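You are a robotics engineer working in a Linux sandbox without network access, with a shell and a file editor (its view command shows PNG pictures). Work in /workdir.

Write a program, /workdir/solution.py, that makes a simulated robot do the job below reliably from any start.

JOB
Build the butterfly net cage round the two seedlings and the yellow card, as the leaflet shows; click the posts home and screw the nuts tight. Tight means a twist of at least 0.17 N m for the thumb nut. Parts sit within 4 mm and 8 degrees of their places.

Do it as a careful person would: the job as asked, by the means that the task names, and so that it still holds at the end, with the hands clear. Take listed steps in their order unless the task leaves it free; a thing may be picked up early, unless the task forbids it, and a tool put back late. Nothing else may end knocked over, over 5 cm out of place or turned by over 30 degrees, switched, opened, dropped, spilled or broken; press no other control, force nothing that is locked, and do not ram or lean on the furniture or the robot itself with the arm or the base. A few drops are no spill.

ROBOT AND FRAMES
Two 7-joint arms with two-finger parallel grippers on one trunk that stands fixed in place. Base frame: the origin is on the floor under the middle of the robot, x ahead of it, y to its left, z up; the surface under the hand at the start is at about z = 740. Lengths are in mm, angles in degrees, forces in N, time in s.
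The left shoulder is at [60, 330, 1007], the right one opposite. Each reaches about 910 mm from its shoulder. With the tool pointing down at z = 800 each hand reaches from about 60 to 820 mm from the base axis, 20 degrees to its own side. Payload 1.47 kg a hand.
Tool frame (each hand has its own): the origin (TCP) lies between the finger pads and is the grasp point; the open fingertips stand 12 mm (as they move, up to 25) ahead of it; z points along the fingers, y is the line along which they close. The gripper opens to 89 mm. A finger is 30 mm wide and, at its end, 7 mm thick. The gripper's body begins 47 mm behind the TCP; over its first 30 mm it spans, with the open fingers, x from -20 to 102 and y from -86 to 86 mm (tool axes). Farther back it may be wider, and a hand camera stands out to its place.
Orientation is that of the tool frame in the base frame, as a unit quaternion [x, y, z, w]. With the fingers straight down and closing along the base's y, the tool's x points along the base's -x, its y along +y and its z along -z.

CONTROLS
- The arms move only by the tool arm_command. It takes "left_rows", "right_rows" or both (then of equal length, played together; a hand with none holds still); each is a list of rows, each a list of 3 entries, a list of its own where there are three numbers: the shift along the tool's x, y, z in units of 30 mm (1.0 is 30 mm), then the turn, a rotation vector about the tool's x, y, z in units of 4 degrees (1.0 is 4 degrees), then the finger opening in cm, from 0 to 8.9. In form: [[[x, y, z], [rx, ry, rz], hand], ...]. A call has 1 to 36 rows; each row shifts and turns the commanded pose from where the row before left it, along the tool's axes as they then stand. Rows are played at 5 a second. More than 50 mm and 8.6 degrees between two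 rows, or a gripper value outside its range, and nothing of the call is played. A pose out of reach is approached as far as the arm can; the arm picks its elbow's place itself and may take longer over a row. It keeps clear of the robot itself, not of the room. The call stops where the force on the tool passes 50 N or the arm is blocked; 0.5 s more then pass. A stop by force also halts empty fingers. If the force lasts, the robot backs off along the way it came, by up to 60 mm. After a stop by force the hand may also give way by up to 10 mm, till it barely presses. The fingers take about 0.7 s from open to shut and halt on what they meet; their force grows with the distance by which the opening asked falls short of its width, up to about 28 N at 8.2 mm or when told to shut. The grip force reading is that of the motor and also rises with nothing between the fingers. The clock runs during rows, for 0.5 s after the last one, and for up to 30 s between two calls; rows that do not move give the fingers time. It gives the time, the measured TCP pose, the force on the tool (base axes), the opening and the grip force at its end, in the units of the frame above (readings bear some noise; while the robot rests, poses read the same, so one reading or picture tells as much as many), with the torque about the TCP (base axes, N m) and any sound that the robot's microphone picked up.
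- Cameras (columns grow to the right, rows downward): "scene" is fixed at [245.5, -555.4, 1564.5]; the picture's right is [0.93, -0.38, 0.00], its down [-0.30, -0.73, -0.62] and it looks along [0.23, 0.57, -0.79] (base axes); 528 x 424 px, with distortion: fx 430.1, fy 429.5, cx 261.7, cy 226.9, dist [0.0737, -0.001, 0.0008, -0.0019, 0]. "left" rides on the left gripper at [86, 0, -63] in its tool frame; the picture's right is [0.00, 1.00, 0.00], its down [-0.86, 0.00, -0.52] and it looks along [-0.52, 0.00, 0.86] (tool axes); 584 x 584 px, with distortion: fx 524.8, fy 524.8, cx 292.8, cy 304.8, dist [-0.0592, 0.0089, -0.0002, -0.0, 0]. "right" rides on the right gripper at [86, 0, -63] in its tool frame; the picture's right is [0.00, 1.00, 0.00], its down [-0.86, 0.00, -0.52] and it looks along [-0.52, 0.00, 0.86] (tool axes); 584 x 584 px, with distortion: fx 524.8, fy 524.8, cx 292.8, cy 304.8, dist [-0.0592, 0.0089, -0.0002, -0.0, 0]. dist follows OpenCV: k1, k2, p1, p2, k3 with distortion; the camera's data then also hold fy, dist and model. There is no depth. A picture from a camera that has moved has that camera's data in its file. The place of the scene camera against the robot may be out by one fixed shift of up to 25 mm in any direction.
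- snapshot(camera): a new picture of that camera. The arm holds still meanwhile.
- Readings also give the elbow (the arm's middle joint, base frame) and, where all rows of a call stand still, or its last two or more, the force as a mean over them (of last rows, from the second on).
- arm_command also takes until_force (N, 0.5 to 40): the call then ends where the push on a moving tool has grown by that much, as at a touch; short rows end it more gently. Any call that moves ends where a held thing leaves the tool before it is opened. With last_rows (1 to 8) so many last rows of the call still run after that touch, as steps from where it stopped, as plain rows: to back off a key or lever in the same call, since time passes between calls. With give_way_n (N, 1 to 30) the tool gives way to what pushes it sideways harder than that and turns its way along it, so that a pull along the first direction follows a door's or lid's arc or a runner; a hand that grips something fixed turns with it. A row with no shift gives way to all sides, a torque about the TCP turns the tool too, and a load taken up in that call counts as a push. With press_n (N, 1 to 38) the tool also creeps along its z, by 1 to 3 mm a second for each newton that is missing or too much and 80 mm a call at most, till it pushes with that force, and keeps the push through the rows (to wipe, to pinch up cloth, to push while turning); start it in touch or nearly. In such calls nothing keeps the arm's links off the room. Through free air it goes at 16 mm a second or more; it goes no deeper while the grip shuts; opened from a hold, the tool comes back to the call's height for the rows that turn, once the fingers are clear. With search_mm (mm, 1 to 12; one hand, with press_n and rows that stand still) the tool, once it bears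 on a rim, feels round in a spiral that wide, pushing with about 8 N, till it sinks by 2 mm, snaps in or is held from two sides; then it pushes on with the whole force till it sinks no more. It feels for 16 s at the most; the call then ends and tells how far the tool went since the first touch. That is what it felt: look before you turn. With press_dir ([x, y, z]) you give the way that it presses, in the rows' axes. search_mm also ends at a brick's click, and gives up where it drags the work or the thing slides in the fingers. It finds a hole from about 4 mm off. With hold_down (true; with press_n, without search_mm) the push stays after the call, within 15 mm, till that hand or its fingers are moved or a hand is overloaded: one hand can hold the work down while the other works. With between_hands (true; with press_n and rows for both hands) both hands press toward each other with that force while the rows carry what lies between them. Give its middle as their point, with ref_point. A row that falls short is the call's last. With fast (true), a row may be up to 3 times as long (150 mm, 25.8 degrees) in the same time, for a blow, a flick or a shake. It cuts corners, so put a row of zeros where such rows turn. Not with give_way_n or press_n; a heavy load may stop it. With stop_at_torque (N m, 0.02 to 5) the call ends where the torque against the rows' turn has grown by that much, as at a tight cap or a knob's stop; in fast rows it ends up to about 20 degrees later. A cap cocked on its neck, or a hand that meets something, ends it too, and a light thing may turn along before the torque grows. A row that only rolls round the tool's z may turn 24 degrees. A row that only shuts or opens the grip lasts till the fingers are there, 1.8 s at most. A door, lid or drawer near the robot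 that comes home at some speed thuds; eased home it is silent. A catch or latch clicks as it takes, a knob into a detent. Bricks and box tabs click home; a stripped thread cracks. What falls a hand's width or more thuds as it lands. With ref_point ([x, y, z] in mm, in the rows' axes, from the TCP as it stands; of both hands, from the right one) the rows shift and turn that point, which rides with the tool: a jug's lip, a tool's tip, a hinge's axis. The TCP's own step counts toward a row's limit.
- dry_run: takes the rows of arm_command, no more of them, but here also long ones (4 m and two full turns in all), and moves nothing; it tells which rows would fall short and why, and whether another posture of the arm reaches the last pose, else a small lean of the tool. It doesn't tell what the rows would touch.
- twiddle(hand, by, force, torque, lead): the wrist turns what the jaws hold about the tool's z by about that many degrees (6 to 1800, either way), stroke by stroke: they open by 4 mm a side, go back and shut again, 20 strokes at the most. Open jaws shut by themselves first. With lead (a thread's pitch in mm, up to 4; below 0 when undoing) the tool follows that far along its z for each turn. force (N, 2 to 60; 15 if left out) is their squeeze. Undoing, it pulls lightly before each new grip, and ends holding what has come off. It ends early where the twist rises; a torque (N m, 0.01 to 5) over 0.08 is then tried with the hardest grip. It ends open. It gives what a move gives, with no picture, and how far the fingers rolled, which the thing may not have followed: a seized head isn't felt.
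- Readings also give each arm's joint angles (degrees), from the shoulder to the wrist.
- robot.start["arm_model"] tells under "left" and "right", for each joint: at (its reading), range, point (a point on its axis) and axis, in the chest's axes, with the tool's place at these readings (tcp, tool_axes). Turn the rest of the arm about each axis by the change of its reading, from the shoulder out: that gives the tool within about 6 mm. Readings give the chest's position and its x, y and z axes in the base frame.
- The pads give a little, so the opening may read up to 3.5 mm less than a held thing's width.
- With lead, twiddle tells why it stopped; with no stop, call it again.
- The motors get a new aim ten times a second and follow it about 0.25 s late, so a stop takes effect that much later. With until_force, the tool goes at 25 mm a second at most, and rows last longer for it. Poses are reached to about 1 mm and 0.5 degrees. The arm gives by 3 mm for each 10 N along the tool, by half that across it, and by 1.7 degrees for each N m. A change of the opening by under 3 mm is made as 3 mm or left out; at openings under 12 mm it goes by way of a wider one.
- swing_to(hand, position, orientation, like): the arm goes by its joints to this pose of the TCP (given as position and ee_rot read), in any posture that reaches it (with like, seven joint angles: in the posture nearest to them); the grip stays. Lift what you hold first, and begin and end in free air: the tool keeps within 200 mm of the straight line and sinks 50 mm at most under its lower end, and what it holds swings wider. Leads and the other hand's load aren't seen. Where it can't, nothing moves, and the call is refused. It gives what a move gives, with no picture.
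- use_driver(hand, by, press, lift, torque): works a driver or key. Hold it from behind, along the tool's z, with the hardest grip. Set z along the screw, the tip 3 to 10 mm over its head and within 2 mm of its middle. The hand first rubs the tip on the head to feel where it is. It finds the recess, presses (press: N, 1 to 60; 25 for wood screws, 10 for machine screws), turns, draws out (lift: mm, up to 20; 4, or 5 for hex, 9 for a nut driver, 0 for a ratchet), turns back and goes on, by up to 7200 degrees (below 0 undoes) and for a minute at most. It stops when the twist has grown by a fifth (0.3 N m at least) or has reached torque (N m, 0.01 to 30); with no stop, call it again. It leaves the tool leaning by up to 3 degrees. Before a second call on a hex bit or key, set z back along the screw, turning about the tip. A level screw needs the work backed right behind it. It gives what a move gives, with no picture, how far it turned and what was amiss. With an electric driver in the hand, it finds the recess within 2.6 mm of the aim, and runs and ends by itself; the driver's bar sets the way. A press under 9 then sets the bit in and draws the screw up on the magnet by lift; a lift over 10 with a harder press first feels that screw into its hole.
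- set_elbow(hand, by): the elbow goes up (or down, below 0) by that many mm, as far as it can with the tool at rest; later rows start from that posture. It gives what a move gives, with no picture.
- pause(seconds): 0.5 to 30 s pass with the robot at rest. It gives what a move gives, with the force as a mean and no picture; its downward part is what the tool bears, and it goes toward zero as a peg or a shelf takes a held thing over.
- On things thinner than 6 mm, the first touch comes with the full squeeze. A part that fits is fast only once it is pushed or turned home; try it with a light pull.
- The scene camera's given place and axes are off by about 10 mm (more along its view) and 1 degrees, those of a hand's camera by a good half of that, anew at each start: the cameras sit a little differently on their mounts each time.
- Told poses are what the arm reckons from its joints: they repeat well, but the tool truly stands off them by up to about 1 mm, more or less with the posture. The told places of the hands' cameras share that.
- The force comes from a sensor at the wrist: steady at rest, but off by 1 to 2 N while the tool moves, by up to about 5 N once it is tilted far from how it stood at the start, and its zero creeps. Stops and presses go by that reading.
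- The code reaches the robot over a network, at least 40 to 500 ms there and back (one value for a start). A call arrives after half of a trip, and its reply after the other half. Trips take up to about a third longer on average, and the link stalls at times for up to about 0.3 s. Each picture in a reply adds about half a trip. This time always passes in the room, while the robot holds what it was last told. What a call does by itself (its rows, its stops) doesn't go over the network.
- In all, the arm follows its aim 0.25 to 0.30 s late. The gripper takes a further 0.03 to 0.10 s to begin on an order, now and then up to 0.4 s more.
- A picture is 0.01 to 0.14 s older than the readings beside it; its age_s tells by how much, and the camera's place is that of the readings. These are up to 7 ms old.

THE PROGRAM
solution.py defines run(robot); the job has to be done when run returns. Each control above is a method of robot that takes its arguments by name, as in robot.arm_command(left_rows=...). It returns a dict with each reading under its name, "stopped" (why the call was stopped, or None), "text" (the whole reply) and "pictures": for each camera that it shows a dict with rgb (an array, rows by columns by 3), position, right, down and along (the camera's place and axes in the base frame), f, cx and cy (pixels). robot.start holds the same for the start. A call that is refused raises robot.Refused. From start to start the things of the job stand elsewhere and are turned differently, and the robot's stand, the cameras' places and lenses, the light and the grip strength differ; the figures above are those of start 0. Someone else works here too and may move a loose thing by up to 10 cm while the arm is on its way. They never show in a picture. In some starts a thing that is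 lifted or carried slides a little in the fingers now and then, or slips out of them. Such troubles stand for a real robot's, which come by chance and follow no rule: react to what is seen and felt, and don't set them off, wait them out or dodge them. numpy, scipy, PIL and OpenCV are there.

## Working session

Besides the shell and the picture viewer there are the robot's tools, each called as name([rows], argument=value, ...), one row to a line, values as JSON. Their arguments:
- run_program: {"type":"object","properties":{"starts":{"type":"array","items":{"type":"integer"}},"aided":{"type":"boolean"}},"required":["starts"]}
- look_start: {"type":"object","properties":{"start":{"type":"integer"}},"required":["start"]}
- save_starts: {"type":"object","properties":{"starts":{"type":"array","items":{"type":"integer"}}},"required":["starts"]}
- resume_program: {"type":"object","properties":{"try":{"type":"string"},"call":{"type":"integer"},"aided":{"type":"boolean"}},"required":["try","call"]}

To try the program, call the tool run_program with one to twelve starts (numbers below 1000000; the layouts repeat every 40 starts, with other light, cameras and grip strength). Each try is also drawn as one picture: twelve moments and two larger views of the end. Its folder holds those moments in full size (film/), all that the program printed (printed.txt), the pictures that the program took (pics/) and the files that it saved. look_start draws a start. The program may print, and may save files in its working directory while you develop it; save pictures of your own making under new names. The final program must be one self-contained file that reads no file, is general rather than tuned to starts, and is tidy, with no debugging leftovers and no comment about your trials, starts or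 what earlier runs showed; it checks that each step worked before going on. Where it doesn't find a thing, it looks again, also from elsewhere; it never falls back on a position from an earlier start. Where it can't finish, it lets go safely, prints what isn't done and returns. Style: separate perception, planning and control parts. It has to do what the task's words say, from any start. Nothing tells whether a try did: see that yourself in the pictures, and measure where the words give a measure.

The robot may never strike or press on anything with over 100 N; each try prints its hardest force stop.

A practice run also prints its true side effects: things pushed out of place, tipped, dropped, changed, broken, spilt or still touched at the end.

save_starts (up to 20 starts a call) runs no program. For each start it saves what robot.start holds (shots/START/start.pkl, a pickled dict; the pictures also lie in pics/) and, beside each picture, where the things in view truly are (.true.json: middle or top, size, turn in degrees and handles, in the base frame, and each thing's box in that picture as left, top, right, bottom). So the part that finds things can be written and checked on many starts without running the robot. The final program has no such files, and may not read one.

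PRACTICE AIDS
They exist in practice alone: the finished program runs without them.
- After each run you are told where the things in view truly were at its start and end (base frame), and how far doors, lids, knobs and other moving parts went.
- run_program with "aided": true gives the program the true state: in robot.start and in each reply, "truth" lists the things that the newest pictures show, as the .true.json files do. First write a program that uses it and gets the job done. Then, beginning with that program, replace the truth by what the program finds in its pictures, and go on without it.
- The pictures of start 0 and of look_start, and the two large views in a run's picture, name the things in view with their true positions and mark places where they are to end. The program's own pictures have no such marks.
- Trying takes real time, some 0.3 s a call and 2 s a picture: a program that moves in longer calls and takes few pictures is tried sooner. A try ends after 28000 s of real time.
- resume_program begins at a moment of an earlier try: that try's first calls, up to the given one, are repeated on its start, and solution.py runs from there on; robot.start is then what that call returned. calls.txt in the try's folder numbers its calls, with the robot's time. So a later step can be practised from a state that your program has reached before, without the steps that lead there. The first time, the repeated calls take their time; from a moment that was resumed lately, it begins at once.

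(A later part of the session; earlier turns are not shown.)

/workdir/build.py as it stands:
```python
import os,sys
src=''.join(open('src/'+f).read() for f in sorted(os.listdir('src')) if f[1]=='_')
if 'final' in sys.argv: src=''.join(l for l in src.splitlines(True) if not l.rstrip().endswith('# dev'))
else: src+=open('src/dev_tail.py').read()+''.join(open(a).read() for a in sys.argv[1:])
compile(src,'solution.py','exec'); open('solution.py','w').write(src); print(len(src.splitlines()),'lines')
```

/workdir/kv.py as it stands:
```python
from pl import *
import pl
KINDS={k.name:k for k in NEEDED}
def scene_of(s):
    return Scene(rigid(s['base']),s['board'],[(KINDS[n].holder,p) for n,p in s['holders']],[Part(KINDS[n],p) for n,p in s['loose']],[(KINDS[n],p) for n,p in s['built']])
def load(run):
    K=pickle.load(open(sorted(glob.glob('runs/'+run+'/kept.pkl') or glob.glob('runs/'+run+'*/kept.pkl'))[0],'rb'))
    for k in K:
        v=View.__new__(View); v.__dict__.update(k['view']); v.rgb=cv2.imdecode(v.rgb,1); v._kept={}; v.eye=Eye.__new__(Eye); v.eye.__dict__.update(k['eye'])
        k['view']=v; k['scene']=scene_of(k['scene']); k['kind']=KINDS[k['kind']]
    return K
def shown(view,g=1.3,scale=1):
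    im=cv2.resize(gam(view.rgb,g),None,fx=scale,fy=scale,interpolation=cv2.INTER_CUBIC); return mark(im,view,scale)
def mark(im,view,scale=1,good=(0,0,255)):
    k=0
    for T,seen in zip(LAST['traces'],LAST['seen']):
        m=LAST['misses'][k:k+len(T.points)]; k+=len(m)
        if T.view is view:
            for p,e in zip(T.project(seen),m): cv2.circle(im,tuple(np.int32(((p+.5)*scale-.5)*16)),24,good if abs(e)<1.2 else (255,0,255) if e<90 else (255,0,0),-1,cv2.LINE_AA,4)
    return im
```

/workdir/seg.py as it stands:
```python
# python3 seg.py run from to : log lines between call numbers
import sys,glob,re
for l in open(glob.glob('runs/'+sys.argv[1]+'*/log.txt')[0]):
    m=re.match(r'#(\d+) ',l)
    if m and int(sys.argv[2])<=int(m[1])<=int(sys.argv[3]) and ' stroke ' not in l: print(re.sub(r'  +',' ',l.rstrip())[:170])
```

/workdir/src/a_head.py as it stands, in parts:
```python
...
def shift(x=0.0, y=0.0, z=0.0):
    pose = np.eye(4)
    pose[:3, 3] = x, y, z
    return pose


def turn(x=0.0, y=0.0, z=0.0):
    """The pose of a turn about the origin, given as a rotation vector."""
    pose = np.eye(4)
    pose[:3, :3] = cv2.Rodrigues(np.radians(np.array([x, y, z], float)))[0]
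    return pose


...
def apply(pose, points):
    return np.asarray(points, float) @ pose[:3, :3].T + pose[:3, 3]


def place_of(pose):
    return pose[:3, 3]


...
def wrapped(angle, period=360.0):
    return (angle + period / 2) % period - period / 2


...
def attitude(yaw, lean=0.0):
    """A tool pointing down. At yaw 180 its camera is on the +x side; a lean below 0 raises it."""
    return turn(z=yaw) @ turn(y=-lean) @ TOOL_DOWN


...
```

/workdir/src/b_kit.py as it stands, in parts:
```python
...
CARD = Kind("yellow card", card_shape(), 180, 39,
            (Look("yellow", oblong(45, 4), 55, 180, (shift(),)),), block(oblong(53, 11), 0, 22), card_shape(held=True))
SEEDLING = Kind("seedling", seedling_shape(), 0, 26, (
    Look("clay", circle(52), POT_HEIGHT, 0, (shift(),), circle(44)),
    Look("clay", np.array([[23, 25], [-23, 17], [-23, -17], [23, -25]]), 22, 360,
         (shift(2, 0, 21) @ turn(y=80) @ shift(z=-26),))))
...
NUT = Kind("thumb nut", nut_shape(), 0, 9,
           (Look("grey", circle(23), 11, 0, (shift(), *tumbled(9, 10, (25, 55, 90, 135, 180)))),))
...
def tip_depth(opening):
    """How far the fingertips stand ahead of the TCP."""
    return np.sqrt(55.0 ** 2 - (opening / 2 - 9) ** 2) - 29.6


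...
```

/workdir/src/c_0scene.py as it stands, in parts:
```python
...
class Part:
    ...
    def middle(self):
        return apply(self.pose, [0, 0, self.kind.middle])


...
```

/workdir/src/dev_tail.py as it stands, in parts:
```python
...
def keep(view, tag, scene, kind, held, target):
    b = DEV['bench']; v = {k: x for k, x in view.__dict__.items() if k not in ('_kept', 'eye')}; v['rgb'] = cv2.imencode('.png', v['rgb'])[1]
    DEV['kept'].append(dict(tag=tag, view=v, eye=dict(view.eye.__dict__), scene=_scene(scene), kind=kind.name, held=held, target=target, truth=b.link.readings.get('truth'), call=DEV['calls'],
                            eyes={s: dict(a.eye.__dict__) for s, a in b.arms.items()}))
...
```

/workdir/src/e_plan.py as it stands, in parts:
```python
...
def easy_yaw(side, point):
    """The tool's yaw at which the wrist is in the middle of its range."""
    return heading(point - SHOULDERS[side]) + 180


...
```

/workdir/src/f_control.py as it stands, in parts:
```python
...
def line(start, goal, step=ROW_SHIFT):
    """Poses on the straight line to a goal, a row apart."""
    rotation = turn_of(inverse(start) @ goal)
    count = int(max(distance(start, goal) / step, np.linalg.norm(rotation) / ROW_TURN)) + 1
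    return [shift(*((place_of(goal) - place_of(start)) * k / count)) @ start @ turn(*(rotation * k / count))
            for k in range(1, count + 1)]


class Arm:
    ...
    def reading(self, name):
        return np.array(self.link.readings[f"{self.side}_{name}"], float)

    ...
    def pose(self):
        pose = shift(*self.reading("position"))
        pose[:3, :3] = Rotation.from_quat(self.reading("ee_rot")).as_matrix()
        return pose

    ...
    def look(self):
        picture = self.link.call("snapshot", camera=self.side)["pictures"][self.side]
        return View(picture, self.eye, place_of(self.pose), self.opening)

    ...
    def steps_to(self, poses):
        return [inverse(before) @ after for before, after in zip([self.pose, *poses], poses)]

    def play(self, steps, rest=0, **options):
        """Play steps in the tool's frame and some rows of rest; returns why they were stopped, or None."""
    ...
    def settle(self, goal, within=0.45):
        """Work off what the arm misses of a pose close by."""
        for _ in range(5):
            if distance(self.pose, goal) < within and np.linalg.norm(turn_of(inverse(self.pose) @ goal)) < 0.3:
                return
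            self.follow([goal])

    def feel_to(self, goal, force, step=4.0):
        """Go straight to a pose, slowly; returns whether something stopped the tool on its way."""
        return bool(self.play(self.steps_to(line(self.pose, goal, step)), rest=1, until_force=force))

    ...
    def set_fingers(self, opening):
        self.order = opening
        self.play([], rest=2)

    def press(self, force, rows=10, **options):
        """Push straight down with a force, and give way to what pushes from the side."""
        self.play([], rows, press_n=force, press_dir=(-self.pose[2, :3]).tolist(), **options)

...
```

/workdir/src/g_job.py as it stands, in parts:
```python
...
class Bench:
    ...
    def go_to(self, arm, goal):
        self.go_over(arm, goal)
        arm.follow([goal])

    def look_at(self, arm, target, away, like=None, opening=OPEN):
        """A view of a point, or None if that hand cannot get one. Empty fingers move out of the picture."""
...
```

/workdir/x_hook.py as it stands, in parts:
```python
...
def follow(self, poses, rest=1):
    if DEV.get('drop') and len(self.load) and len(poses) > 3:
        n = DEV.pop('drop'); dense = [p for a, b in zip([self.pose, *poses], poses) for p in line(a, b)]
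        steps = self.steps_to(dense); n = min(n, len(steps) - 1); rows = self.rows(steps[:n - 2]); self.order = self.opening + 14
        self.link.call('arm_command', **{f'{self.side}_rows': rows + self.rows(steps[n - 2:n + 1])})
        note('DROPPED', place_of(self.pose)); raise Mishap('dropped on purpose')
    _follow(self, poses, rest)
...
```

```bash
cd /workdir && cat mkres.py x_hook.py; cat x_b1.py | head -40; python3 seg.py 041_start165 311 400; cat src/c_edges.py
```

```text
# python3 mkres.py RUN CALL body.py  -> solution.py that restores the state kept at CALL and runs body(bench, builder, K)
import sys,pickle,glob,base64,os,zlib
run,call,body=sys.argv[1],int(sys.argv[2]),sys.argv[3]
K=pickle.load(open(glob.glob('runs/'+run+'/kept.pkl')[0],'rb'))
k=[k for k in K if k['call']<=call][-1]; print(k['tag'],k['call'],k['kind'])
k=dict(k,view=None,truth=None,tool=k['view']['tool'])
tail='''
import base64,zlib
K=pickle.loads(zlib.decompress(base64.b64decode(%r)))
KINDS={k.name:k for k in NEEDED}
def restore(robot):
    start=dict(robot.start); start['pictures']={s:robot.snapshot(camera=s)['pictures'][s] for s in ('left','right')}
    class R:
        def __getattr__(self,n): return getattr(robot,n)
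    r=R(); r.start=start
    bench=Bench(r); DEV['bench']=bench
    for s,a in bench.arms.items(): a.eye.__dict__.update(K['eyes'][s]); a.order=a.opening
    s=K['scene']
    bench.scene=Scene(rigid(s['base']),s['board'],[(KINDS[n].holder,p) for n,p in s['holders']],[Part(KINDS[n],p) for n,p in s['loose']],
        [(KINDS[n],min(dict(LEAFLET)[KINDS[n]],key=lambda q:distance(p,q))) for n,p in s['built']])
    return bench,Builder(bench)
def run(robot):
    try: body(*restore(robot))
    except Exception:
        note(traceback.format_exc()); print(traceback.format_exc()[-700:])
    pickle.dump(DEV['kept'], open('kept.pkl', 'wb'))
'''%base64.b64encode(zlib.compress(pickle.dumps(k)))
open('/tmp/tail_res.py','w').write(tail)
os.system('python3 build.py /tmp/tail_res.py '+body)

import random
DROPS = {POST: [None, 11]}
_follow, _take = Arm.follow, Builder.take
def take(self, move):
    _take(self, move); rows = DROPS.get(move.part.kind)
    DEV['drop'] = rows.pop(0) if rows else None
def follow(self, poses, rest=1):
    if DEV.get('drop') and len(self.load) and len(poses) > 3:
        n = DEV.pop('drop'); dense = [p for a, b in zip([self.pose, *poses], poses) for p in line(a, b)]
        steps = self.steps_to(dense); n = min(n, len(steps) - 1); rows = self.rows(steps[:n - 2]); self.order = self.opening + 14
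        self.link.call('arm_command', **{f'{self.side}_rows': rows + self.rows(steps[n - 2:n + 1])})
        note('DROPPED', place_of(self.pose)); raise Mishap('dropped on purpose')
    _follow(self, poses, rest)
Arm.follow, Builder.take = follow, take
def body(bench, b):
    arm = bench.arms['left']; arm.order = 0
    kind = LONG_PANEL
    b.move = Move(0, 'left', Part(kind, shift()), shift(), inverse(K['held']), K['target'], 14); b.hold(K['held'])
    def show(tag):
        print(tag, (place_of(arm.pose) - place_of(b.goal())).round(1), turn_of(arm.pose @ inverse(b.goal())).round(1), arm.reading('force'), arm.reading('joint angles'))
    show('start')
    call = bench.link.call
    def spy(control, **a):
        r = call(control, **a)
        if control == 'arm_command':
            print('   ', len(a['left_rows']), {k: v for k, v in a.items() if k != 'left_rows'}, r['stopped'], [l for l in r['text'].splitlines() if not l.startswith(('left_', 'right_', 'chest', 'truth', 't:'))][:3]); show('   ->')
        return r
    bench.link.call = spy
    arm.play([], rest=3)
    b.lower(100, 6)
    T = call('snapshot', camera='left')['truth']; print([(t['centre'], t['yaw']) for t in T if 'long' in t['name']])
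#311 t494 take corner post left 0.90 [ 530. -241.1 837.2] 90.61 [-15. -0.2 0. ]
#316 t500 examined corner post [1.00 0.87/35] [-0. -0.5 0. ] [ 0. 0. -0.4]
#328 t517 gripped 22.10 [ 0.1 -0.4 0.6] [ 0.5 -0.3 0.6] [ 31. 61. 34. 56. -23. 58. -33.]
#333 t526 held [1.00 0.80/14] [-0.2 0.6 -0.1] [0.3 0.1 0. ] 22.10
#333 t526 cage [0.80 0.61/88] [-0.2 2.1 -0.1] 0.02
#341 t539 lowered 11.45 [ 0. -0.8 0.7] [-0.3 -0.4 11.5]
#342 t548 searched -18.35 [ -1.2 2.3 -18.3]
#343 t555 pushed -49.85 [-0.6 -0.2 7. ] 0
#344 t557 reply arm_command None stopped in row 10 (left hand): the force on the tool passed its limit at 50 N (the readings are from after the stop); the commanded pose 
#344 t557 pressed -50.85 [-0.2 -1. 0.8] 0
#345 t559 pushed -50.85 [ 0. -1. 0.7] 0
#347 t562 reply arm_command None stopped in row 3 (left hand): the force on the tool passed its limit at 61 N (the readings are from after the stop); the commanded pose i
#347 t562 MISHAP a post does not click home
#352 t570 held [0.07 0.09/0] [-0.2 -1.7 -0.6] [-1.3 0.1 0. ] 22.10
#360 t585 lowered -2.98 [ 0. -0.6 -0.2] [-0.2 -0.2 -3. ]
#365 t598 take corner post left 1.00 [ 529.9 -244.6 838.2] 90.17 [-22. -0.1 0. ]
#371 t610 examined corner post [0.22 0.14/6] [ 2.5 -1. 0. ] [ 0. -0. -1.6]
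#381 t623 examined twice corner post [0.24 0.16/17] [ 2.7 -0.1 0. ] 0.00
#392 t646 found corner post [ 557.2 -269.5 760.1] 91
#392 t646 MOVED a corner post is not where it was
#393 t646 take corner post right 2.20 [ 555.6 -289.8 780. ] 85.73 [39. -3.3 0. ]


# ======================================================================================
# Perception
# ======================================================================================

BASE_COLOUR = np.array([0.80, 0.66, 0.68])      # colours are scaled so that bare board is white
TINTS = {                                       # mixes of red, green and blue that bring out edges
    "dark": lambda r, g, b: -0.33 * r - 0.55 * g - 0.12 * b,
    "light": lambda r, g, b: 0.33 * r + 0.55 * g + 0.12 * b,
    "bright": lambda r, g, b: np.maximum(g, b),
    "green": lambda r, g, b: -0.9 * r + 0.15 * g,
    "clay": lambda r, g, b: r - 1.2 * g,
    "white": lambda r, g, b: -0.45 * r + 0.2 * g + 0.7 * b,
    "yellow": lambda r, g, b: -0.45 * r + 1.2 * g - 0.55 * b,
}
MARKS = {                                       # how far a colour is that of a kind of thing, 0 to 1
    "wood": lambda r, g, b: ramp(g / r, 1.15, 0.65),
    "board": lambda r, g, b: ramp(abs(g / r - 1.02), 0.13, 0.08) * ramp(b / g, 1.27, 1.17) * ramp(g, 0.45, 0.6),
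    "yellow": lambda r, g, b: ramp(b / g, 0.92, 0.7) * ramp(g / r, 0.85, 0.95) * ramp(g, 0.5, 0.7),
    "clay": lambda r, g, b: ramp(g / r, 0.82, 0.68),
    "green": lambda r, g, b: ramp(g / r, 1.3, 1.65),
    "white": lambda r, g, b: ramp(b, 1.2, 1.55),
    "grey": lambda r, g, b: ramp(g, 0.6, 0.4) * ramp(b / g, 0.95, 1.1),
}
EDGE_SLOPE = 0.012                              # the weakest change of tint per pixel at an edge
AIM_ERROR = 0.06                                # how far views from different postures disagree


def ramp(values, nought, one):
    return np.clip((values - nought) / (one - nought), 0, 1)


class Eye:
    """What is known of one hand's camera: its true place on the hand and its colour cast."""

    def __init__(self, picture, tool):
        self.told_mount = inverse(tool) @ told_camera(picture)
        self.mount = self.told_mount
        self.white = np.array([190.0, 150.0, 96.0])


def told_camera(picture):
    pose = shift(*picture["position"])
    axes = np.column_stack([picture["right"], picture["down"], picture["along"]])
    pose[:3, :3] = Rotation.from_matrix(axes).as_matrix()
    return pose


class View:
    """One picture of a hand's camera."""

    def __init__(self, picture, eye, position, opening):
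        self.eye, self.opening = eye, opening
        self.rgb = np.asarray(picture["rgb"], np.uint8)
        self.tool = told_camera(picture) @ inverse(eye.told_mount)
        self.tool[:3, 3] = position
        self.focal = np.array([picture["f"], picture.get("fy", picture["f"])])
        self.centre = np.array([picture["cx"], picture["cy"]])
        self.lens = np.array(picture.get("dist", np.zeros(5)), float)
        self.size = np.array(self.rgb.shape[1::-1])
        self._kept = {}

    @property
    def camera(self):
        return self.tool @ self.eye.mount

    def pixels(self, points):
        """Where points in the camera's frame lie in the picture (far off, if out of sight)."""
        depth = np.maximum(points[..., 2], 1e-3)
        x, y = np.clip(points[..., 0] / depth, -1.2, 1.2), np.clip(points[..., 1] / depth, -1.2, 1.2)
        k1, k2, p1, p2, k3 = self.lens
        square = x * x + y * y
        scale = 1 + square * (k1 + square * (k2 + square * k3))
        bent = np.stack([x * scale + 2 * p1 * x * y + p2 * (square + 2 * x * x),
                         y * scale + 2 * p2 * x * y + p1 * (square + 2 * y * y)], -1)
        return bent * self.focal + self.centre

    def project(self, points):
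        return self.pixels(apply(inverse(self.camera), points))

    def shows(self, pixels, border=4):
        return np.all((pixels >= border) & (pixels <= self.size - 1 - border), -1)

    def _keep(self, key, make):
        key = (key, *self.eye.white)
        if key not in self._kept:
            self._kept[key] = make()
        return self._kept[key]

    def colours(self):
        return self.rgb.astype(np.float32) / self.eye.white.astype(np.float32)

    def tinted(self, tint):
        return self._keep(TINTS[tint], lambda: TINTS[tint](*cv2.split(self.colours())))

    def marked(self, mark):
        return self._keep(MARKS[mark], lambda: MARKS[mark](*cv2.split(cv2.GaussianBlur(self.colours(), (3, 3), 0.6) + 0.01)))

    def unhidden(self):
        """1 where the picture shows the room, 0 where it shows the fingers."""
        mask = np.ones(self.rgb.shape[:2], np.float32)
        for solid in hand_shape(round(self.opening)).solids:
            if solid.tint:
                hull = cv2.convexHull(np.int32(self.pixels(apply(inverse(self.eye.mount), solid.corners))))
                cv2.fillConvexPoly(mask, hull, 0)
        return cv2.erode(mask, np.ones((9, 9)))


def sample(image, pixels, outside=0.0):
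    """The image's values at an array of pixel positions."""
    flat = np.asarray(pixels, np.float32).reshape(-1, 2)
    padded = np.zeros((-(-len(flat) // 1024) * 1024 or 1024, 2), np.float32)
    padded[:len(flat)] = flat
    values = cv2.remap(image, padded.reshape(-1, 1024, 2), None, cv2.INTER_LINEAR, borderValue=outside)
    return values.reshape(-1, *image.shape[2:])[:len(flat)].reshape(pixels.shape[:-1] + image.shape[2:])


def crosses(solid, points, eye, grow, behind):
    """Which sight lines from the eye to the points (or on behind them) meet a solid."""
    planes = solid.planes
    at_point = points @ planes[:, :3].T + planes[:, 3] - grow
    change = planes[:, :3] @ eye + planes[:, 3] - grow - at_point
    meet = -at_point / np.where(np.abs(change) < 1e-9, 1e-9, change)
    enter = np.where(change <= -1e-9, meet, -np.inf).max(1)
    leave = np.where(change > -1e-9, meet, np.inf).min(1)
    return np.maximum(enter, -2.0 if behind else 0.0) < np.minimum(leave, 1.0)


def showing_edges(view, shape, seen_at, others):
    """Indices of a shape's edge points that a view shows; poses are in the camera's frame."""
    eye = place_of(inverse(seen_at))
    points = shape.edges[:, 0]
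    facing = np.einsum("nkj,nj->nk", shape.edges[:, 3:], eye - points) > 0
    index = np.flatnonzero((facing[:, 0] != facing[:, 1]) & view.shows(view.pixels(apply(seen_at, points))))
    for number, solid in enumerate(shape.solids):
        if solid.tint:
            owners = shape.owners[index]
            hidden = crosses(solid, points[index], eye, -0.2, False)
            blends = crosses(solid, points[index], eye, 0.5, True) & (shape.tints[index] == solid.tint)
            index = index[~((hidden | blends) & (owners != number) & (owners >= 0) | hidden & (owners < 0))]
    for other, other_at in others:
        other_eye = place_of(inverse(other_at))
        local = apply(inverse(other_at) @ seen_at, points)
        local += 3 * unit(other_eye - local)
        if crosses(other.box, local[index], other_eye, 1.0, False).any():
            for solid in other.solids:
                if solid.tint:
                    index = index[~crosses(solid, local[index], other_eye, 1.0, False)]
    return index


class Trace:
    """The edge points of one shape in one view, and the edges found near them."""

    def __init__(self, view, shape, seen_at, others=()):
        index = showing_edges(view, shape, seen_at, others)
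        self.view, self.points, self.tints = view, shape.edges[index, 0], shape.tints[index]
        self.pixels = self.project(seen_at)
        along, outward = (view.pixels(apply(seen_at, self.points + 0.1 * shape.edges[index, k])) - self.pixels
                          for k in (1, 2))
        self.along = unit(along)
        self.weight = np.linalg.norm(along, axis=1) * apply(seen_at, self.points)[:, 2] / (0.1 * view.focal[0])
        across = self.along[:, ::-1] * [1, -1]
        self.across = across * np.sign(np.sum(across * outward, 1))[:, None]
        self.found = self.strength = None

    def project(self, seen_at):
        return self.view.pixels(apply(seen_at, self.points))

    def tint_at(self, pixels):
        """Each edge point's own tint at pixel positions that are listed point by point."""
        values = np.zeros(pixels.shape[:-1], np.float32)
        for tint in set(self.tints):
            values[self.tints == tint] = sample(self.view.tinted(tint), pixels[self.tints == tint])
        return values

    def contrast(self, pixels, gap):
        """How much contrast the edges meet in all, for each of several sets of pixel positions."""
        gap = gap * self.across[:, None, :]
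        return self.weight @ np.tanh((self.tint_at(pixels - gap) - self.tint_at(pixels + gap)) / 0.25)

    def search(self, reach):
        """Find the edge across each point, within so many pixels."""
        steps = np.arange(-reach - 3, reach + 3.1, 0.5)
        line = self.pixels[:, None, :] + steps[:, None] * self.across[:, None, :]
        profile = np.mean([self.tint_at(line + k * self.along[:, None, :]) for k in (-1, 0, 1)], 0)
        fall = -2 * ndimage.gaussian_filter1d(profile, 1.5, axis=1, order=1, mode="nearest")
        middle, before, after = fall[:, 1:-1], fall[:, :-2], fall[:, 2:]
        peaks = (middle >= before) & (middle > after) & (np.abs(steps[1:-1]) <= reach)
        best = np.argmax(np.where(peaks, middle, 0) * np.exp(-(steps[1:-1] / reach) ** 2), 1)
        peaks, middle, before, after = (v[np.arange(len(best)), best] for v in (peaks, middle, before, after))
        offset = steps[best + 1] + 0.25 * (after - before) / np.maximum(2 * middle - before - after, 1e-9)
        self.found = self.pixels + np.where(peaks, offset, 0)[:, None] * self.across
        self.strength = np.where(peaks, middle, 0)
        return self

    def misses(self, seen_at):
        return np.sum((self.found - self.project(seen_at)) * self.across, 1)


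def nudge(values):
    """A small pose from three shifts and three turns."""
    return shift(*values[:3]) @ turn(*values[3:])


def adjust(pairs, seen_at, spread, start=None, reaches=(4, 3, 2, 2)):
    """Fit unknowns so that shapes lie on the edges in their views.

    pairs lists (view, shape, other shapes); seen_at gives the shapes' poses in their cameras for
    values of the unknowns, which are expected within spread of 0. Returns the values, the traces
    and each edge point's remaining miss in pixels (large where no edge was found).
    """
    spread = np.asarray(spread, float)
    free = np.flatnonzero(spread)
    values = np.zeros(len(spread)) if start is None else np.array(start, float)

    def misses(at):
        return np.concatenate([trace.misses(pose) for trace, pose in zip(traces, seen_at(at))])

    for reach in reaches:
        traces = [Trace(view, shape, pose, others).search(reach)
                  for (view, shape, others), pose in zip(pairs, seen_at(values))]
        trust = np.clip(np.concatenate([trace.strength for trace in traces]) / EDGE_SLOPE - 1, 0, 2) / 2
        trust *= np.concatenate([trace.weight for trace in traces])
        miss = misses(values)
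        slopes = np.column_stack([(miss - misses(values + 0.02 * np.eye(len(spread))[k])) / 0.02 for k in free])
        step = np.zeros(len(free))
        for width in (reach, reach / 2, reach / 4, reach / 4):
            weight = trust / (1 + ((miss - slopes @ step) / width) ** 2) ** 2
            step = np.linalg.solve(slopes.T @ (slopes * weight[:, None]) + np.diag(spread[free] ** -2),
                                   slopes.T @ (weight * miss) - values[free] * spread[free] ** -2)
        values[free] += step
    return values, traces, np.where(trust > 0, misses(values), 99.0)
```

```bash
cd /workdir && python3 sm.py 041_start192 | cut -c1-120 | head -16; python3 - <<'E'
from kv import *
K=load('041_start192'); print([(k['call'],k['tag'],k['kind'].name) for k in K][:30])
S=K[0]['scene']; print(S.board.round(), [(p.kind.name,p.middle.round()) for p in S.loose if p.kind in (NUT,SEEDLING)])
K=load('040_start107'); print(K[0]['truth'][0])
E
```

```text
== 041_start192
#86 card R c0.3 l0: lo13.4 se0.4 cage(0.91 0.88/303|-3.8 0.7 -0.2)
#128 seedling L c0.0 l8: lo0.7 seat(0.58 0.52/20|-0.3 -0.3 0.3)
#166 seedling R c-0.2 l0: lo0.4 seat(0.49 0.23/13|0.1 0. 0.3)
#195 nut R c1.7 l59: lo6.7
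#233 post R c0.1 l0: lo0.4 pu-4.4
#277 post L c0.2 l8: lo2.2 pu0.7 cage(0.78 0.68/144|3.2 -1. -0.1)
#315 post R c0.5 l0: lo1.3 pu-3.3
#351 post R c-0.1 l0: held(1.00|-2.3 0.3 0.|0.1 1.5 0.) lo0.7 pu-5.0 cage(0.77 0.71/292|3. 2. 0.1)
#391 panel R c1.2 l0: po87.7 lo13.5
#434 panel R c1.6 l0: po87.8 lo13.7
#468 panel R c1.0 l15: po88.3 lo0.2
#515 panel R c0.5 l0: po88.0 lo-0.6
#572 roof L c0.6 l8: lo2.0
#616 nut R c-0.2 l0: lo3.1 pr3.0 tighten(right 144 -89.56 [-0. -0. 0.]) tight(True 0.24)
#746 nut L c0.1 l8: lo3.4 pr3.2 tighten(left 108 -143.78 [ 4.7 -6.5 0. ]) tight(True 0.22)
[(109, 'hover', 'yellow card'), (126, 'seated', 'yellow card'), (148, 'hover', 'seedling'), (164, 'seated', 'seedling'), (183, 'hover', 'seedling'), (194, 'seated', 'seedling'), (223, 'hover', 'thumb nut'), (263, 'hover', 'corner post'), (275, 'seated', 'corner post'), (299, 'hover', 'corner post'), (313, 'seated', 'corner post'), (333, 'hover', 'corner post'), (350, 'seated', 'corner post'), (378, 'hover', 'corner post'), (390, 'seated', 'corner post'), (411, 'hover', 'short panel'), (433, 'seated', 'short panel'), (452, 'hover', 'short panel'), (467, 'seated', 'short panel'), (496, 'hover', 'long panel'), (514, 'seated', 'long panel'), (543, 'hover', 'long panel'), (565, 'seated', 'long panel'), (599, 'hover', 'roof'), (614, 'seated', 'roof'), (637, 'hover', 'thumb nut'), (654, 'seated', 'thumb nut'), (768, 'hover', 'thumb nut'), (785, 'seated', 'thumb nut'), (925, 'hover', 'thumb nut')]
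[[ 418. -500.  749.]
 [ 770. -500.  749.]
 [ 770.  360.  749.]
 [ 418.  360.  749.]] [('seedling', array([482., -97., 775.])), ('seedling', array([544.,  94., 775.])), ('thumb nut', array([ 448., -168.,  758.])), ('thumb nut', array([481.,  -5., 758.])), ('thumb nut', array([445., 349., 758.])), ('thumb nut', array([403., -85., 753.]))]
{'name': 'yellow pest card', 'centre': [551.0, 80.0, 858.0], 'size': [45.0, 3.0, 78.0], 'yaw': -180.0, 'tilt': 0, 'foot_top_z': [819.0, 897.0]}
```

```bash
cd /workdir && cat > x_e1.py <<'E'

def truth(bench, name):
    return [t for t in bench.link.readings.get('truth', []) if name in t['name']]
def body(bench, b):
    r, l = bench.arms['right'], bench.arms['left']; r.order = 0
    r.load = apply(K['held'], CARD.shape.skin)
    goal = shift(470, 170, 830) @ turn(y=25) @ attitude(easy_yaw('right', np.array([470, 170, 800.])) - 50)
    goal = shift(470, 170, 826) @ attitude(270) @ turn(x=20)
    bench.go_to(r, goal); r.set_fingers(30); r.load = np.zeros((0, 3)); r.play([], rest=4)
    v = bench.look_at(l, np.array([470, 170, 752.]), 260); t = truth(bench, 'card')[0]; print(t)
    keep(v, 'flat', bench.scene, CARD, None, None)
    c = np.array(t['centre'], float)
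    yaw = easy_yaw('left', c) + wrapped(t['yaw'] + 90 - easy_yaw('left', c), 180)
    pick = shift(c[0], c[1], bench.scene.board_height + 6 + tip_depth(65)) @ attitude(yaw)
    l.set_fingers(65); bench.go_to(l, pick); l.settle(pick)
    v = l.look(); keep(v, 'above', bench.scene, CARD, None, None)
    l.set_fingers(52)
    l.feel_to(shift(z=-12) @ l.pose, 3, 1.0); print('touch', l.pose[2, 3] - tip_depth(l.opening), l.opening, l.reading('force'))
    l.play(l.steps_to([shift(z=0.6 + tip_depth(45) - tip_depth(l.opening)) @ l.pose]), rest=2)
    l.set_fingers(44); print(l.opening, l.reading('grip_force'), l.reading('force'))
    l.follow([shift(z=60) @ l.pose]); v = l.look(); keep(v, 'lifted', bench.scene, CARD, None, None)
    print(l.opening, l.reading('grip_force'), truth(bench, 'card'))
    l.set_fingers(0); v = l.look(); print(l.opening, l.reading('grip_force'), truth(bench, 'card'))
    l.follow([shift(z=-58) @ l.pose]); l.set_fingers(60); l.follow([shift(z=100) @ l.pose]); l.look(); print(truth(bench, 'card'))
E
python3 mkres.py 041_start192 109 x_e1.py
```

```text
2249 lines
hover 109 yellow card
```

resume_program(try="041_start192", call=109, aided=true)

```text
start 192: the program ran to its end; ended at 186 s after 37 calls; force stops 0; side effects: none; picture: runs/042_start192/film.png
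truly, at the start (base frame, mm): yellow pest card middle [589.0, -435.0, 789.0], turned -90.0 degrees; cauliflower seedling middle [544.0, 94.0, 794.0], turned 44.0 degrees; cauliflower seedling middle [482.0, -97.0, 794.0], turned 12.0 degrees; long net panel middle [729.0, -340.0, 799.0], turned -90.0 degrees; long net panel middle [674.0, -340.0, 799.0], turned -90.0 degrees; short net panel middle [619.0, -305.0, 799.0], turned -90.0 degrees; short net panel middle [564.0, -305.0, 799.0], turned -90.0 degrees; net roof middle [679.0, 205.0, 771.0], turned -90.0 degrees; corner post middle [479.0, -240.0, 814.0], turned -90.0 degrees; corner post middle [479.0, -305.0, 814.0], turned -90.0 degrees; corner post middle [479.0, -370.0, 814.0], turned -90.0 degrees; corner post middle [479.0, -435.0, 814.0], turned -90.0 degrees; thumb nut middle [404.0, -86.0, 752.0], turned -93.0 degrees; thumb nut middle [448.0, -168.0, 757.0], turned 14.0 degrees; thumb nut middle [481.0, -5.0, 757.0], turned -140.0 degrees; thumb nut middle [445.0, 349.0, 757.0], turned 65.0 degrees
truly, at the end (base frame, mm): yellow pest card middle [473.0, 152.0, 751.0], turned 58.0 degrees; cauliflower seedling middle [544.0, 94.0, 794.0], turned 44.0 degrees; cauliflower seedling middle [482.0, -97.0, 794.0], turned 12.0 degrees; long net panel middle [729.0, -340.0, 799.0], turned -90.0 degrees; long net panel middle [674.0, -340.0, 799.0], turned -90.0 degrees; short net panel middle [619.0, -305.0, 799.0], turned -90.0 degrees; short net panel middle [564.0, -305.0, 799.0], turned -90.0 degrees; net roof middle [679.0, 205.0, 771.0], turned -90.0 degrees; corner post middle [479.0, -240.0, 814.0], turned -90.0 degrees; corner post middle [479.0, -305.0, 814.0], turned -90.0 degrees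; corner post middle [479.0, -370.0, 814.0], turned -90.0 degrees; corner post middle [479.0, -435.0, 814.0], turned -90.0 degrees; thumb nut middle [404.0, -86.0, 752.0], turned -93.0 degrees; thumb nut middle [448.0, -168.0, 757.0], turned 14.0 degrees; thumb nut middle [481.0, -5.0, 757.0], turned -140.0 degrees; thumb nut middle [445.0, 349.0, 757.0], turned 65.0 degrees
{'name': 'yellow pest card', 'centre': [473.0, 152.0, 751.0], 'size': [45.0, 3.0, 78.0], 'yaw': 58.0, 'tilt': 90, 'foot_top_z': [750.0, 753.0]}
touch 750.0932126775119 52.0 [-0.5  0.   0.3]
44.7 2.9 [-0.2  0.   0. ]
44.7 2.2 [{'name': 'yellow pest card', 'centre': [472.0, 152.0, 811.0], 'size': [45.0, 3.0, 78.0], 'yaw': 58.0, 'tilt': 90, 'foot_top_z': [810.0, 813.0]}]
44.7 25.1 [{'name': 'yellow pest card', 'centre': [473.0, 151.0, 811.0], 'size': [45.0, 3.0, 78.0], 'yaw': 58.0, 'tilt': 90, 'foot_top_z': [810.0, 813.0]}]
[{'name': 'yellow pest card', 'centre': [473.0, 152.0, 751.0], 'size': [45.0, 3.0, 78.0], 'yaw': 58.0, 'tilt': 90, 'foot_top_z': [750.0, 753.0]}]
```

```bash
cd /workdir && cat > x_e2.py <<'E'

def truth(bench, name, near):
    return sorted([t for t in bench.link.readings.get('truth', []) if name in t['name']], key=lambda t: np.linalg.norm(np.array(t['centre']) - near))[0]
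def body(bench, b):
    r, l = bench.arms['right'], bench.arms['left']; r.order = 0
    r.load = apply(K['held'], SHORT_PANEL.shape.skin)
    print([p.middle for p in bench.scene.loose if p.kind is NUT])
    goal = shift(500, 120, 846) @ attitude(270) @ turn(x=20)
    bench.go_to(r, goal); r.set_fingers(30); r.load = np.zeros((0, 3)); r.play([], rest=4)
    c = np.array([500, 120, 752.])
    v = bench.look_at(l, c, 300); t = truth(bench, 'short', c); print(t); c = np.array(t['centre'], float)
    v = bench.look_at(l, c, 210); keep(v, 'flat', bench.scene, SHORT_PANEL, None, None)
    P = shift(*c) @ turn(z=t['yaw'])
    yaw = easy_yaw('left', c) + wrapped(t['yaw'] - easy_yaw('left', c), 180)
    l.set_fingers(0)
    for y in (0, 44, -44):
        pick = P @ shift(0, y, 6 + tip_depth(0)); pick = shift(*place_of(pick)) @ attitude(yaw)
        bench.go_to(l, pick); l.settle(pick)
        l.feel_to(shift(z=-12) @ l.pose, 3, 1.0); print('touch', y, l.pose[2, 3] - tip_depth(l.opening), l.opening, l.reading('force'))
        l.follow([shift(z=30) @ l.pose])
    pick = P @ shift(0, 44, 6 + tip_depth(24)); pick = shift(*place_of(pick)) @ attitude(yaw)
    l.set_fingers(24); bench.go_to(l, pick); l.settle(pick)
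    l.feel_to(shift(z=-12) @ l.pose, 3, 1.0); print('touch', l.pose[2, 3] - tip_depth(l.opening), l.opening, l.reading('force'))
    l.set_fingers(0); print(l.opening, l.reading('grip_force'), l.reading('force'))
    l.follow([shift(z=60) @ l.pose]); v = l.look(); keep(v, 'lifted', bench.scene, SHORT_PANEL, None, None)
    print(l.opening, l.reading('grip_force'), l.reading('force'), truth(bench, 'short', c))
E
python3 mkres.py 041_start192 411 x_e2.py
```

```text
2251 lines
hover 411 short panel
```

resume_program(try="041_start192", call=411, aided=true)

```text
start 192: the program ran to its end; ended at 635 s after 32 calls; force stops 2, the hardest at 60 N; side effects: none; picture: runs/043_start192/film.png
truly, at the start (base frame, mm): yellow pest card middle [589.0, -435.0, 789.0], turned -90.0 degrees; cauliflower seedling middle [544.0, 94.0, 794.0], turned 44.0 degrees; cauliflower seedling middle [482.0, -97.0, 794.0], turned 12.0 degrees; long net panel middle [729.0, -340.0, 799.0], turned -90.0 degrees; long net panel middle [674.0, -340.0, 799.0], turned -90.0 degrees; short net panel middle [619.0, -305.0, 799.0], turned -90.0 degrees; short net panel middle [564.0, -305.0, 799.0], turned -90.0 degrees; net roof middle [679.0, 205.0, 771.0], turned -90.0 degrees; corner post middle [479.0, -240.0, 814.0], turned -90.0 degrees; corner post middle [479.0, -305.0, 814.0], turned -90.0 degrees; corner post middle [479.0, -370.0, 814.0], turned -90.0 degrees; corner post middle [479.0, -435.0, 814.0], turned -90.0 degrees; thumb nut middle [404.0, -86.0, 752.0], turned -93.0 degrees; thumb nut middle [448.0, -168.0, 757.0], turned 14.0 degrees; thumb nut middle [481.0, -5.0, 757.0], turned -140.0 degrees; thumb nut middle [445.0, 349.0, 757.0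], turned 65.0 degrees
truly, at the end (base frame, mm): yellow pest card middle [616.0, -68.0, 794.0], turned 0.0 degrees; cauliflower seedling middle [617.0, -21.0, 799.0], turned 59.0 degrees; cauliflower seedling middle [618.0, -116.0, 799.0], turned -19.0 degrees; long net panel middle [732.0, -342.0, 799.0], turned -90.0 degrees; long net panel middle [677.0, -342.0, 799.0], turned -90.0 degrees; short net panel middle [622.0, -307.0, 799.0], turned -90.0 degrees; short net panel middle [525.0, 115.0, 752.0], turned -96.0 degrees; net roof middle [687.0, 203.0, 771.0], turned -90.0 degrees; corner post middle [676.0, 27.0, 820.0], turned 0.0 degrees; corner post middle [556.0, 26.0, 819.0], turned 1.0 degrees; corner post middle [557.0, -164.0, 820.0], turned 0.0 degrees; corner post middle [677.0, -163.0, 820.0], turned 0.0 degrees; thumb nut middle [455.0, 88.0, 757.0], turned 17.0 degrees; thumb nut middle [452.0, -168.0, 757.0], turned 13.0 degrees; thumb nut middle [487.0, -6.0, 757.0], turned -141.0 degrees; thumb nut middle [454.0, 349.0, 757.0], turned 64.0 degrees
[array([ 447.7, -167.7,  758.3]), array([480.7,  -4.8, 758.3]), array([445.2, 348.9, 758.3]), array([454. ,  90. , 758.3])]
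{'name': 'short net panel', 'centre': [524.0, 115.0, 752.0], 'size': [108.0, 4.0, 99.0], 'yaw': -96.0, 'tilt': 90, 'foot_top_z': [750.0, 754.0]}
touch 0 752.6413601349979 0.0 [-0.4  0.3  0. ]
Traceback (most recent call last):
  File "solution.py", line 2222, in run
    try: body(*restore(robot))
         ~~~~^^^^^^^^^^^^^^^^^
  File "solution.py", line 2243, in body
    bench.go_to(l, pick); l.settle(pick)
    ~~~~~~~~~~~^^^^^^^^^
  File "solution.py", line 1645, in go_to
    arm.follow([goal])
    ~~~~~~~~~~^^^^^^^^
  File "solution.py", line 1440, in follow
    raise Mishap(f"the {self.side} arm did not get there: {stopped or 'out of reach'}")
<run_path>.Mishap: the left arm did not get there: stopped in row 3 (left hand): the force on the tool passed its limit at 50 N (the readings are from after the stop); the commanded pose is now the measured one
```

```bash
cd /workdir && python3 - <<'E'
s=open('x_e2.py').read()
s=s.replace("for y in (0, 44, -44):","for y in (-44,):").replace("shift(0, 44, 6 + tip_depth(24))","shift(0, -44, 6 + tip_depth(24))")
s=s.replace("    l.set_fingers(0); print(l.opening","    l.order = 14; l.play([shift(z=tip_depth(24) - tip_depth(14))], rest=2); print('14', l.pose[2, 3] - tip_depth(l.opening), l.reading('force'))\n    l.set_fingers(0); print(l.opening")
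s+="""    l.follow([shift(z=100) @ l.pose]); l.follow([l.pose @ turn(x=-50)]); l.look(); print(l.opening, truth(bench, 'short', c))
    l.follow([l.pose @ turn(x=50) @ turn(y=-40)]); l.look(); print(l.opening, truth(bench, 'short', c))
"""
open('x_e2.py','w').write(s)
E
python3 mkres.py 041_start192 411 x_e2.py
```

```text
2254 lines
hover 411 short panel
```

resume_program(try="041_start192", call=411, aided=true)

```text
start 192: the program ran to its end; ended at 651 s after 45 calls; force stops 0; side effects: none; picture: runs/044_start192/film.png
truly, at the start (base frame, mm): yellow pest card middle [589.0, -435.0, 789.0], turned -90.0 degrees; cauliflower seedling middle [544.0, 94.0, 794.0], turned 44.0 degrees; cauliflower seedling middle [482.0, -97.0, 794.0], turned 12.0 degrees; long net panel middle [729.0, -340.0, 799.0], turned -90.0 degrees; long net panel middle [674.0, -340.0, 799.0], turned -90.0 degrees; short net panel middle [619.0, -305.0, 799.0], turned -90.0 degrees; short net panel middle [564.0, -305.0, 799.0], turned -90.0 degrees; net roof middle [679.0, 205.0, 771.0], turned -90.0 degrees; corner post middle [479.0, -240.0, 814.0], turned -90.0 degrees; corner post middle [479.0, -305.0, 814.0], turned -90.0 degrees; corner post middle [479.0, -370.0, 814.0], turned -90.0 degrees; corner post middle [479.0, -435.0, 814.0], turned -90.0 degrees; thumb nut middle [404.0, -86.0, 752.0], turned -93.0 degrees; thumb nut middle [448.0, -168.0, 757.0], turned 14.0 degrees; thumb nut middle [481.0, -5.0, 757.0], turned -140.0 degrees; thumb nut middle [445.0, 349.0, 757.0], turned 65.0 degrees
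truly, at the end (base frame, mm): yellow pest card middle [617.0, -72.0, 794.0], turned 1.0 degrees; cauliflower seedling middle [617.0, -22.0, 799.0], turned 59.0 degrees; cauliflower seedling middle [618.0, -117.0, 799.0], turned -19.0 degrees; long net panel middle [732.0, -342.0, 799.0], turned -90.0 degrees; long net panel middle [677.0, -342.0, 799.0], turned -90.0 degrees; short net panel middle [622.0, -307.0, 799.0], turned -90.0 degrees; short net panel middle [528.0, 116.0, 752.0], turned -92.0 degrees; net roof middle [687.0, 203.0, 771.0], turned -90.0 degrees; corner post middle [676.0, 27.0, 820.0], turned 0.0 degrees; corner post middle [558.0, -164.0, 820.0], turned 0.0 degrees; corner post middle [678.0, -163.0, 820.0], turned 0.0 degrees; thumb nut middle [459.0, 88.0, 757.0], turned 21.0 degrees; thumb nut middle [452.0, -168.0, 757.0], turned 13.0 degrees; thumb nut middle [487.0, -6.0, 757.0], turned -141.0 degrees; thumb nut middle [454.0, 349.0, 757.0], turned 64.0 degrees; cage base middle [617.0, -69.0, 759.0], turned -89.0 degrees
[array([ 447.7, -167.7,  758.3]), array([480.7,  -4.8, 758.3]), array([445.2, 348.9, 758.3]), array([454. ,  90. , 758.3])]
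{'name': 'short net panel', 'centre': [529.0, 116.0, 752.0], 'size': [108.0, 4.0, 99.0], 'yaw': -92.0, 'tilt': 90, 'foot_top_z': [750.0, 754.0]}
touch -44 753.541360134998 0.0 [-0.3  0.2 -0.2]
touch 752.8791706180615 23.9 [-0.3  0.1 -0.2]
14 753.1363756653548 [0.1 0.  0.1]
0.0 21.9 [-0.3  0.1 -0.2]
0.0 22.5 [-0.6  0.3 -0.4] {'name': 'short net panel', 'centre': [528.0, 116.0, 752.0], 'size': [108.0, 4.0, 99.0], 'yaw': -92.0, 'tilt': 90, 'foot_top_z': [750.0, 754.0]}
0.0 {'name': 'short net panel', 'centre': [528.0, 116.0, 752.0], 'size': [108.0, 4.0, 99.0], 'yaw': -92.0, 'tilt': 90, 'foot_top_z': [750.0, 754.0]}
0.0 {'name': 'short net panel', 'centre': [528.0, 116.0, 752.0], 'size': [108.0, 4.0, 99.0], 'yaw': -92.0, 'tilt': 90, 'foot_top_z': [750.0, 754.0]}
```

```bash
cd /workdir && cat > x_e2.py <<'E'

def truth(bench, name, near):
    t = sorted([t for t in bench.link.readings.get('truth', []) if name in t['name']], key=lambda t: np.linalg.norm(np.array(t['centre']) - near))[0]
    return t['centre'], t['yaw'], t['tilt']
def body(bench, b):
    r, l = bench.arms['right'], bench.arms['left']; r.order = 0
    r.load = apply(K['held'], SHORT_PANEL.shape.skin)
    goal = shift(500, 120, 846) @ attitude(270) @ turn(x=20)
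    bench.go_to(r, goal); r.set_fingers(30); r.load = np.zeros((0, 3)); r.play([], rest=4)
    c = np.array([500, 120, 752.])
    v = bench.look_at(l, c, 300); t = truth(bench, 'short', c); c = np.array(t[0], float)
    for tilt, force in ((0, 3), (4, 3), (-4, 3), (0, 8), (4, 8), (-4, 8)):
        P = shift(*c) @ turn(z=t[1])
        yaw = easy_yaw('left', c) + wrapped(t[1] - easy_yaw('left', c), 180)
        pick = shift(*apply(P, [0, -44, 2])) @ attitude(yaw) @ turn(x=tilt) @ shift(z=-4 - tip_depth(20))
        l.set_fingers(20); bench.go_to(l, pick); l.settle(pick)
        l.feel_to(shift(z=-12) @ l.pose, 2, 1.0); l.press(force, 5); z = l.pose[2, 3] - tip_depth(l.opening), l.reading('force')
        l.order = 0; l.press(force, 8); o = l.opening, l.pose[2, 3] - tip_depth(l.opening), l.reading('force')
        l.follow([shift(z=30) @ l.pose]); l.look(); print(tilt, force, z, o, l.opening, truth(bench, 'short', c))
        if l.opening > 5: break
        t = truth(bench, 'short', c); c = np.array(t[0], float)
    else: return
    l.follow([shift(z=100) @ l.pose]); l.follow([l.pose @ turn(x=-50)]); l.look(); print(l.opening, truth(bench, 'short', c))
    l.follow([l.pose @ turn(x=50) @ turn(y=-40)]); l.look(); print(l.opening, truth(bench, 'short', c))
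E
python3 mkres.py 041_start192 411 x_e2.py
```

```text
2249 lines
hover 411 short panel
```

resume_program(try="041_start192", call=411, aided=true)

```text
start 192: the program ran to its end; ended at 659 s after 48 calls; force stops 0; side effects: none; picture: runs/045_start192/film.png
truly, at the start (base frame, mm): yellow pest card middle [589.0, -435.0, 789.0], turned -90.0 degrees; cauliflower seedling middle [544.0, 94.0, 794.0], turned 44.0 degrees; cauliflower seedling middle [482.0, -97.0, 794.0], turned 12.0 degrees; long net panel middle [729.0, -340.0, 799.0], turned -90.0 degrees; long net panel middle [674.0, -340.0, 799.0], turned -90.0 degrees; short net panel middle [619.0, -305.0, 799.0], turned -90.0 degrees; short net panel middle [564.0, -305.0, 799.0], turned -90.0 degrees; net roof middle [679.0, 205.0, 771.0], turned -90.0 degrees; corner post middle [479.0, -240.0, 814.0], turned -90.0 degrees; corner post middle [479.0, -305.0, 814.0], turned -90.0 degrees; corner post middle [479.0, -370.0, 814.0], turned -90.0 degrees; corner post middle [479.0, -435.0, 814.0], turned -90.0 degrees; thumb nut middle [404.0, -86.0, 752.0], turned -93.0 degrees; thumb nut middle [448.0, -168.0, 757.0], turned 14.0 degrees; thumb nut middle [481.0, -5.0, 757.0], turned -140.0 degrees; thumb nut middle [445.0, 349.0, 757.0], turned 65.0 degrees
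truly, at the end (base frame, mm): yellow pest card middle [617.0, -72.0, 794.0], turned 1.0 degrees; cauliflower seedling middle [617.0, -22.0, 799.0], turned 59.0 degrees; cauliflower seedling middle [618.0, -117.0, 799.0], turned -19.0 degrees; long net panel middle [732.0, -342.0, 799.0], turned -90.0 degrees; long net panel middle [677.0, -342.0, 799.0], turned -90.0 degrees; short net panel middle [622.0, -307.0, 799.0], turned -90.0 degrees; short net panel middle [524.0, 117.0, 752.0], turned -92.0 degrees; net roof middle [687.0, 203.0, 771.0], turned -90.0 degrees; corner post middle [676.0, 27.0, 820.0], turned 0.0 degrees; corner post middle [558.0, -164.0, 820.0], turned 0.0 degrees; corner post middle [678.0, -163.0, 820.0], turned 0.0 degrees; thumb nut middle [459.0, 88.0, 757.0], turned 21.0 degrees; thumb nut middle [452.0, -168.0, 757.0], turned 13.0 degrees; thumb nut middle [487.0, -6.0, 757.0], turned -141.0 degrees; thumb nut middle [454.0, 349.0, 757.0], turned 64.0 degrees; cage base middle [617.0, -69.0, 759.0], turned -89.0 degrees
0 3 (np.float64(752.3051138741065), array([-0.8,  0.8,  3.1])) (0.0, np.float64(753.3413601349979), array([-0.4,  0.2,  0.5])) 0.0 ([529.0, 116.0, 752.0], -92.0, 90)
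4 3 (np.float64(751.5090916605299), array([-1.2,  0.6,  3.5])) (0.0, np.float64(753.6413601349979), array([-0.4, -0.1,  2.1])) 0.0 ([530.0, 116.0, 752.0], -92.0, 90)
Traceback (most recent call last):
  File "solution.py", line 2222, in run
    try: body(*restore(robot))
         ~~~~^^^^^^^^^^^^^^^^^
  File "solution.py", line 2244, in body
    l.follow([shift(z=30) @ l.pose]); l.look(); print(tilt, force, z, o, l.opening, truth(bench, 'short', c))
    ~~~~~~~~^^^^^^^^^^^^^^^^^^^^^^^^
  File "solution.py", line 1440, in follow
    raise Mishap(f"the {self.side} arm did not get there: {stopped or 'out of reach'}")
<run_path>.Mishap: the left arm did not get there: stopped in row 2 (left hand): the held thing left the tool; the commanded pose is now the measured one
```

```bash
cd /workdir && python3 - <<'E'
s=open('x_e2.py').read()
s=s.replace("((0, 3), (4, 3), (-4, 3), (0, 8), (4, 8), (-4, 8))","((-4, 10), (-8, 5), (-12, 5), (-16, 5), (0, 12), (8, 8), (15, 8))")
s=s.replace("        l.follow([shift(z=30) @ l.pose]); l.look(); print(tilt, force, z, o, l.opening, truth(bench, 'short', c))\n        if l.opening > 5: break\n",
"        st = l.play(l.steps_to(line(l.pose, shift(z=30) @ l.pose, 3)), 2); l.look(); print(tilt, force, round(z[0], 1), o[0], round(o[1], 1), o[2], l.opening, (st or '')[:20], truth(bench, 'short', c))\n        if l.opening > 5: break\n")
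open('x_e2.py','w').write(s)
E
python3 mkres.py 041_start192 411 x_e2.py
```

```text
2249 lines
hover 411 short panel
```

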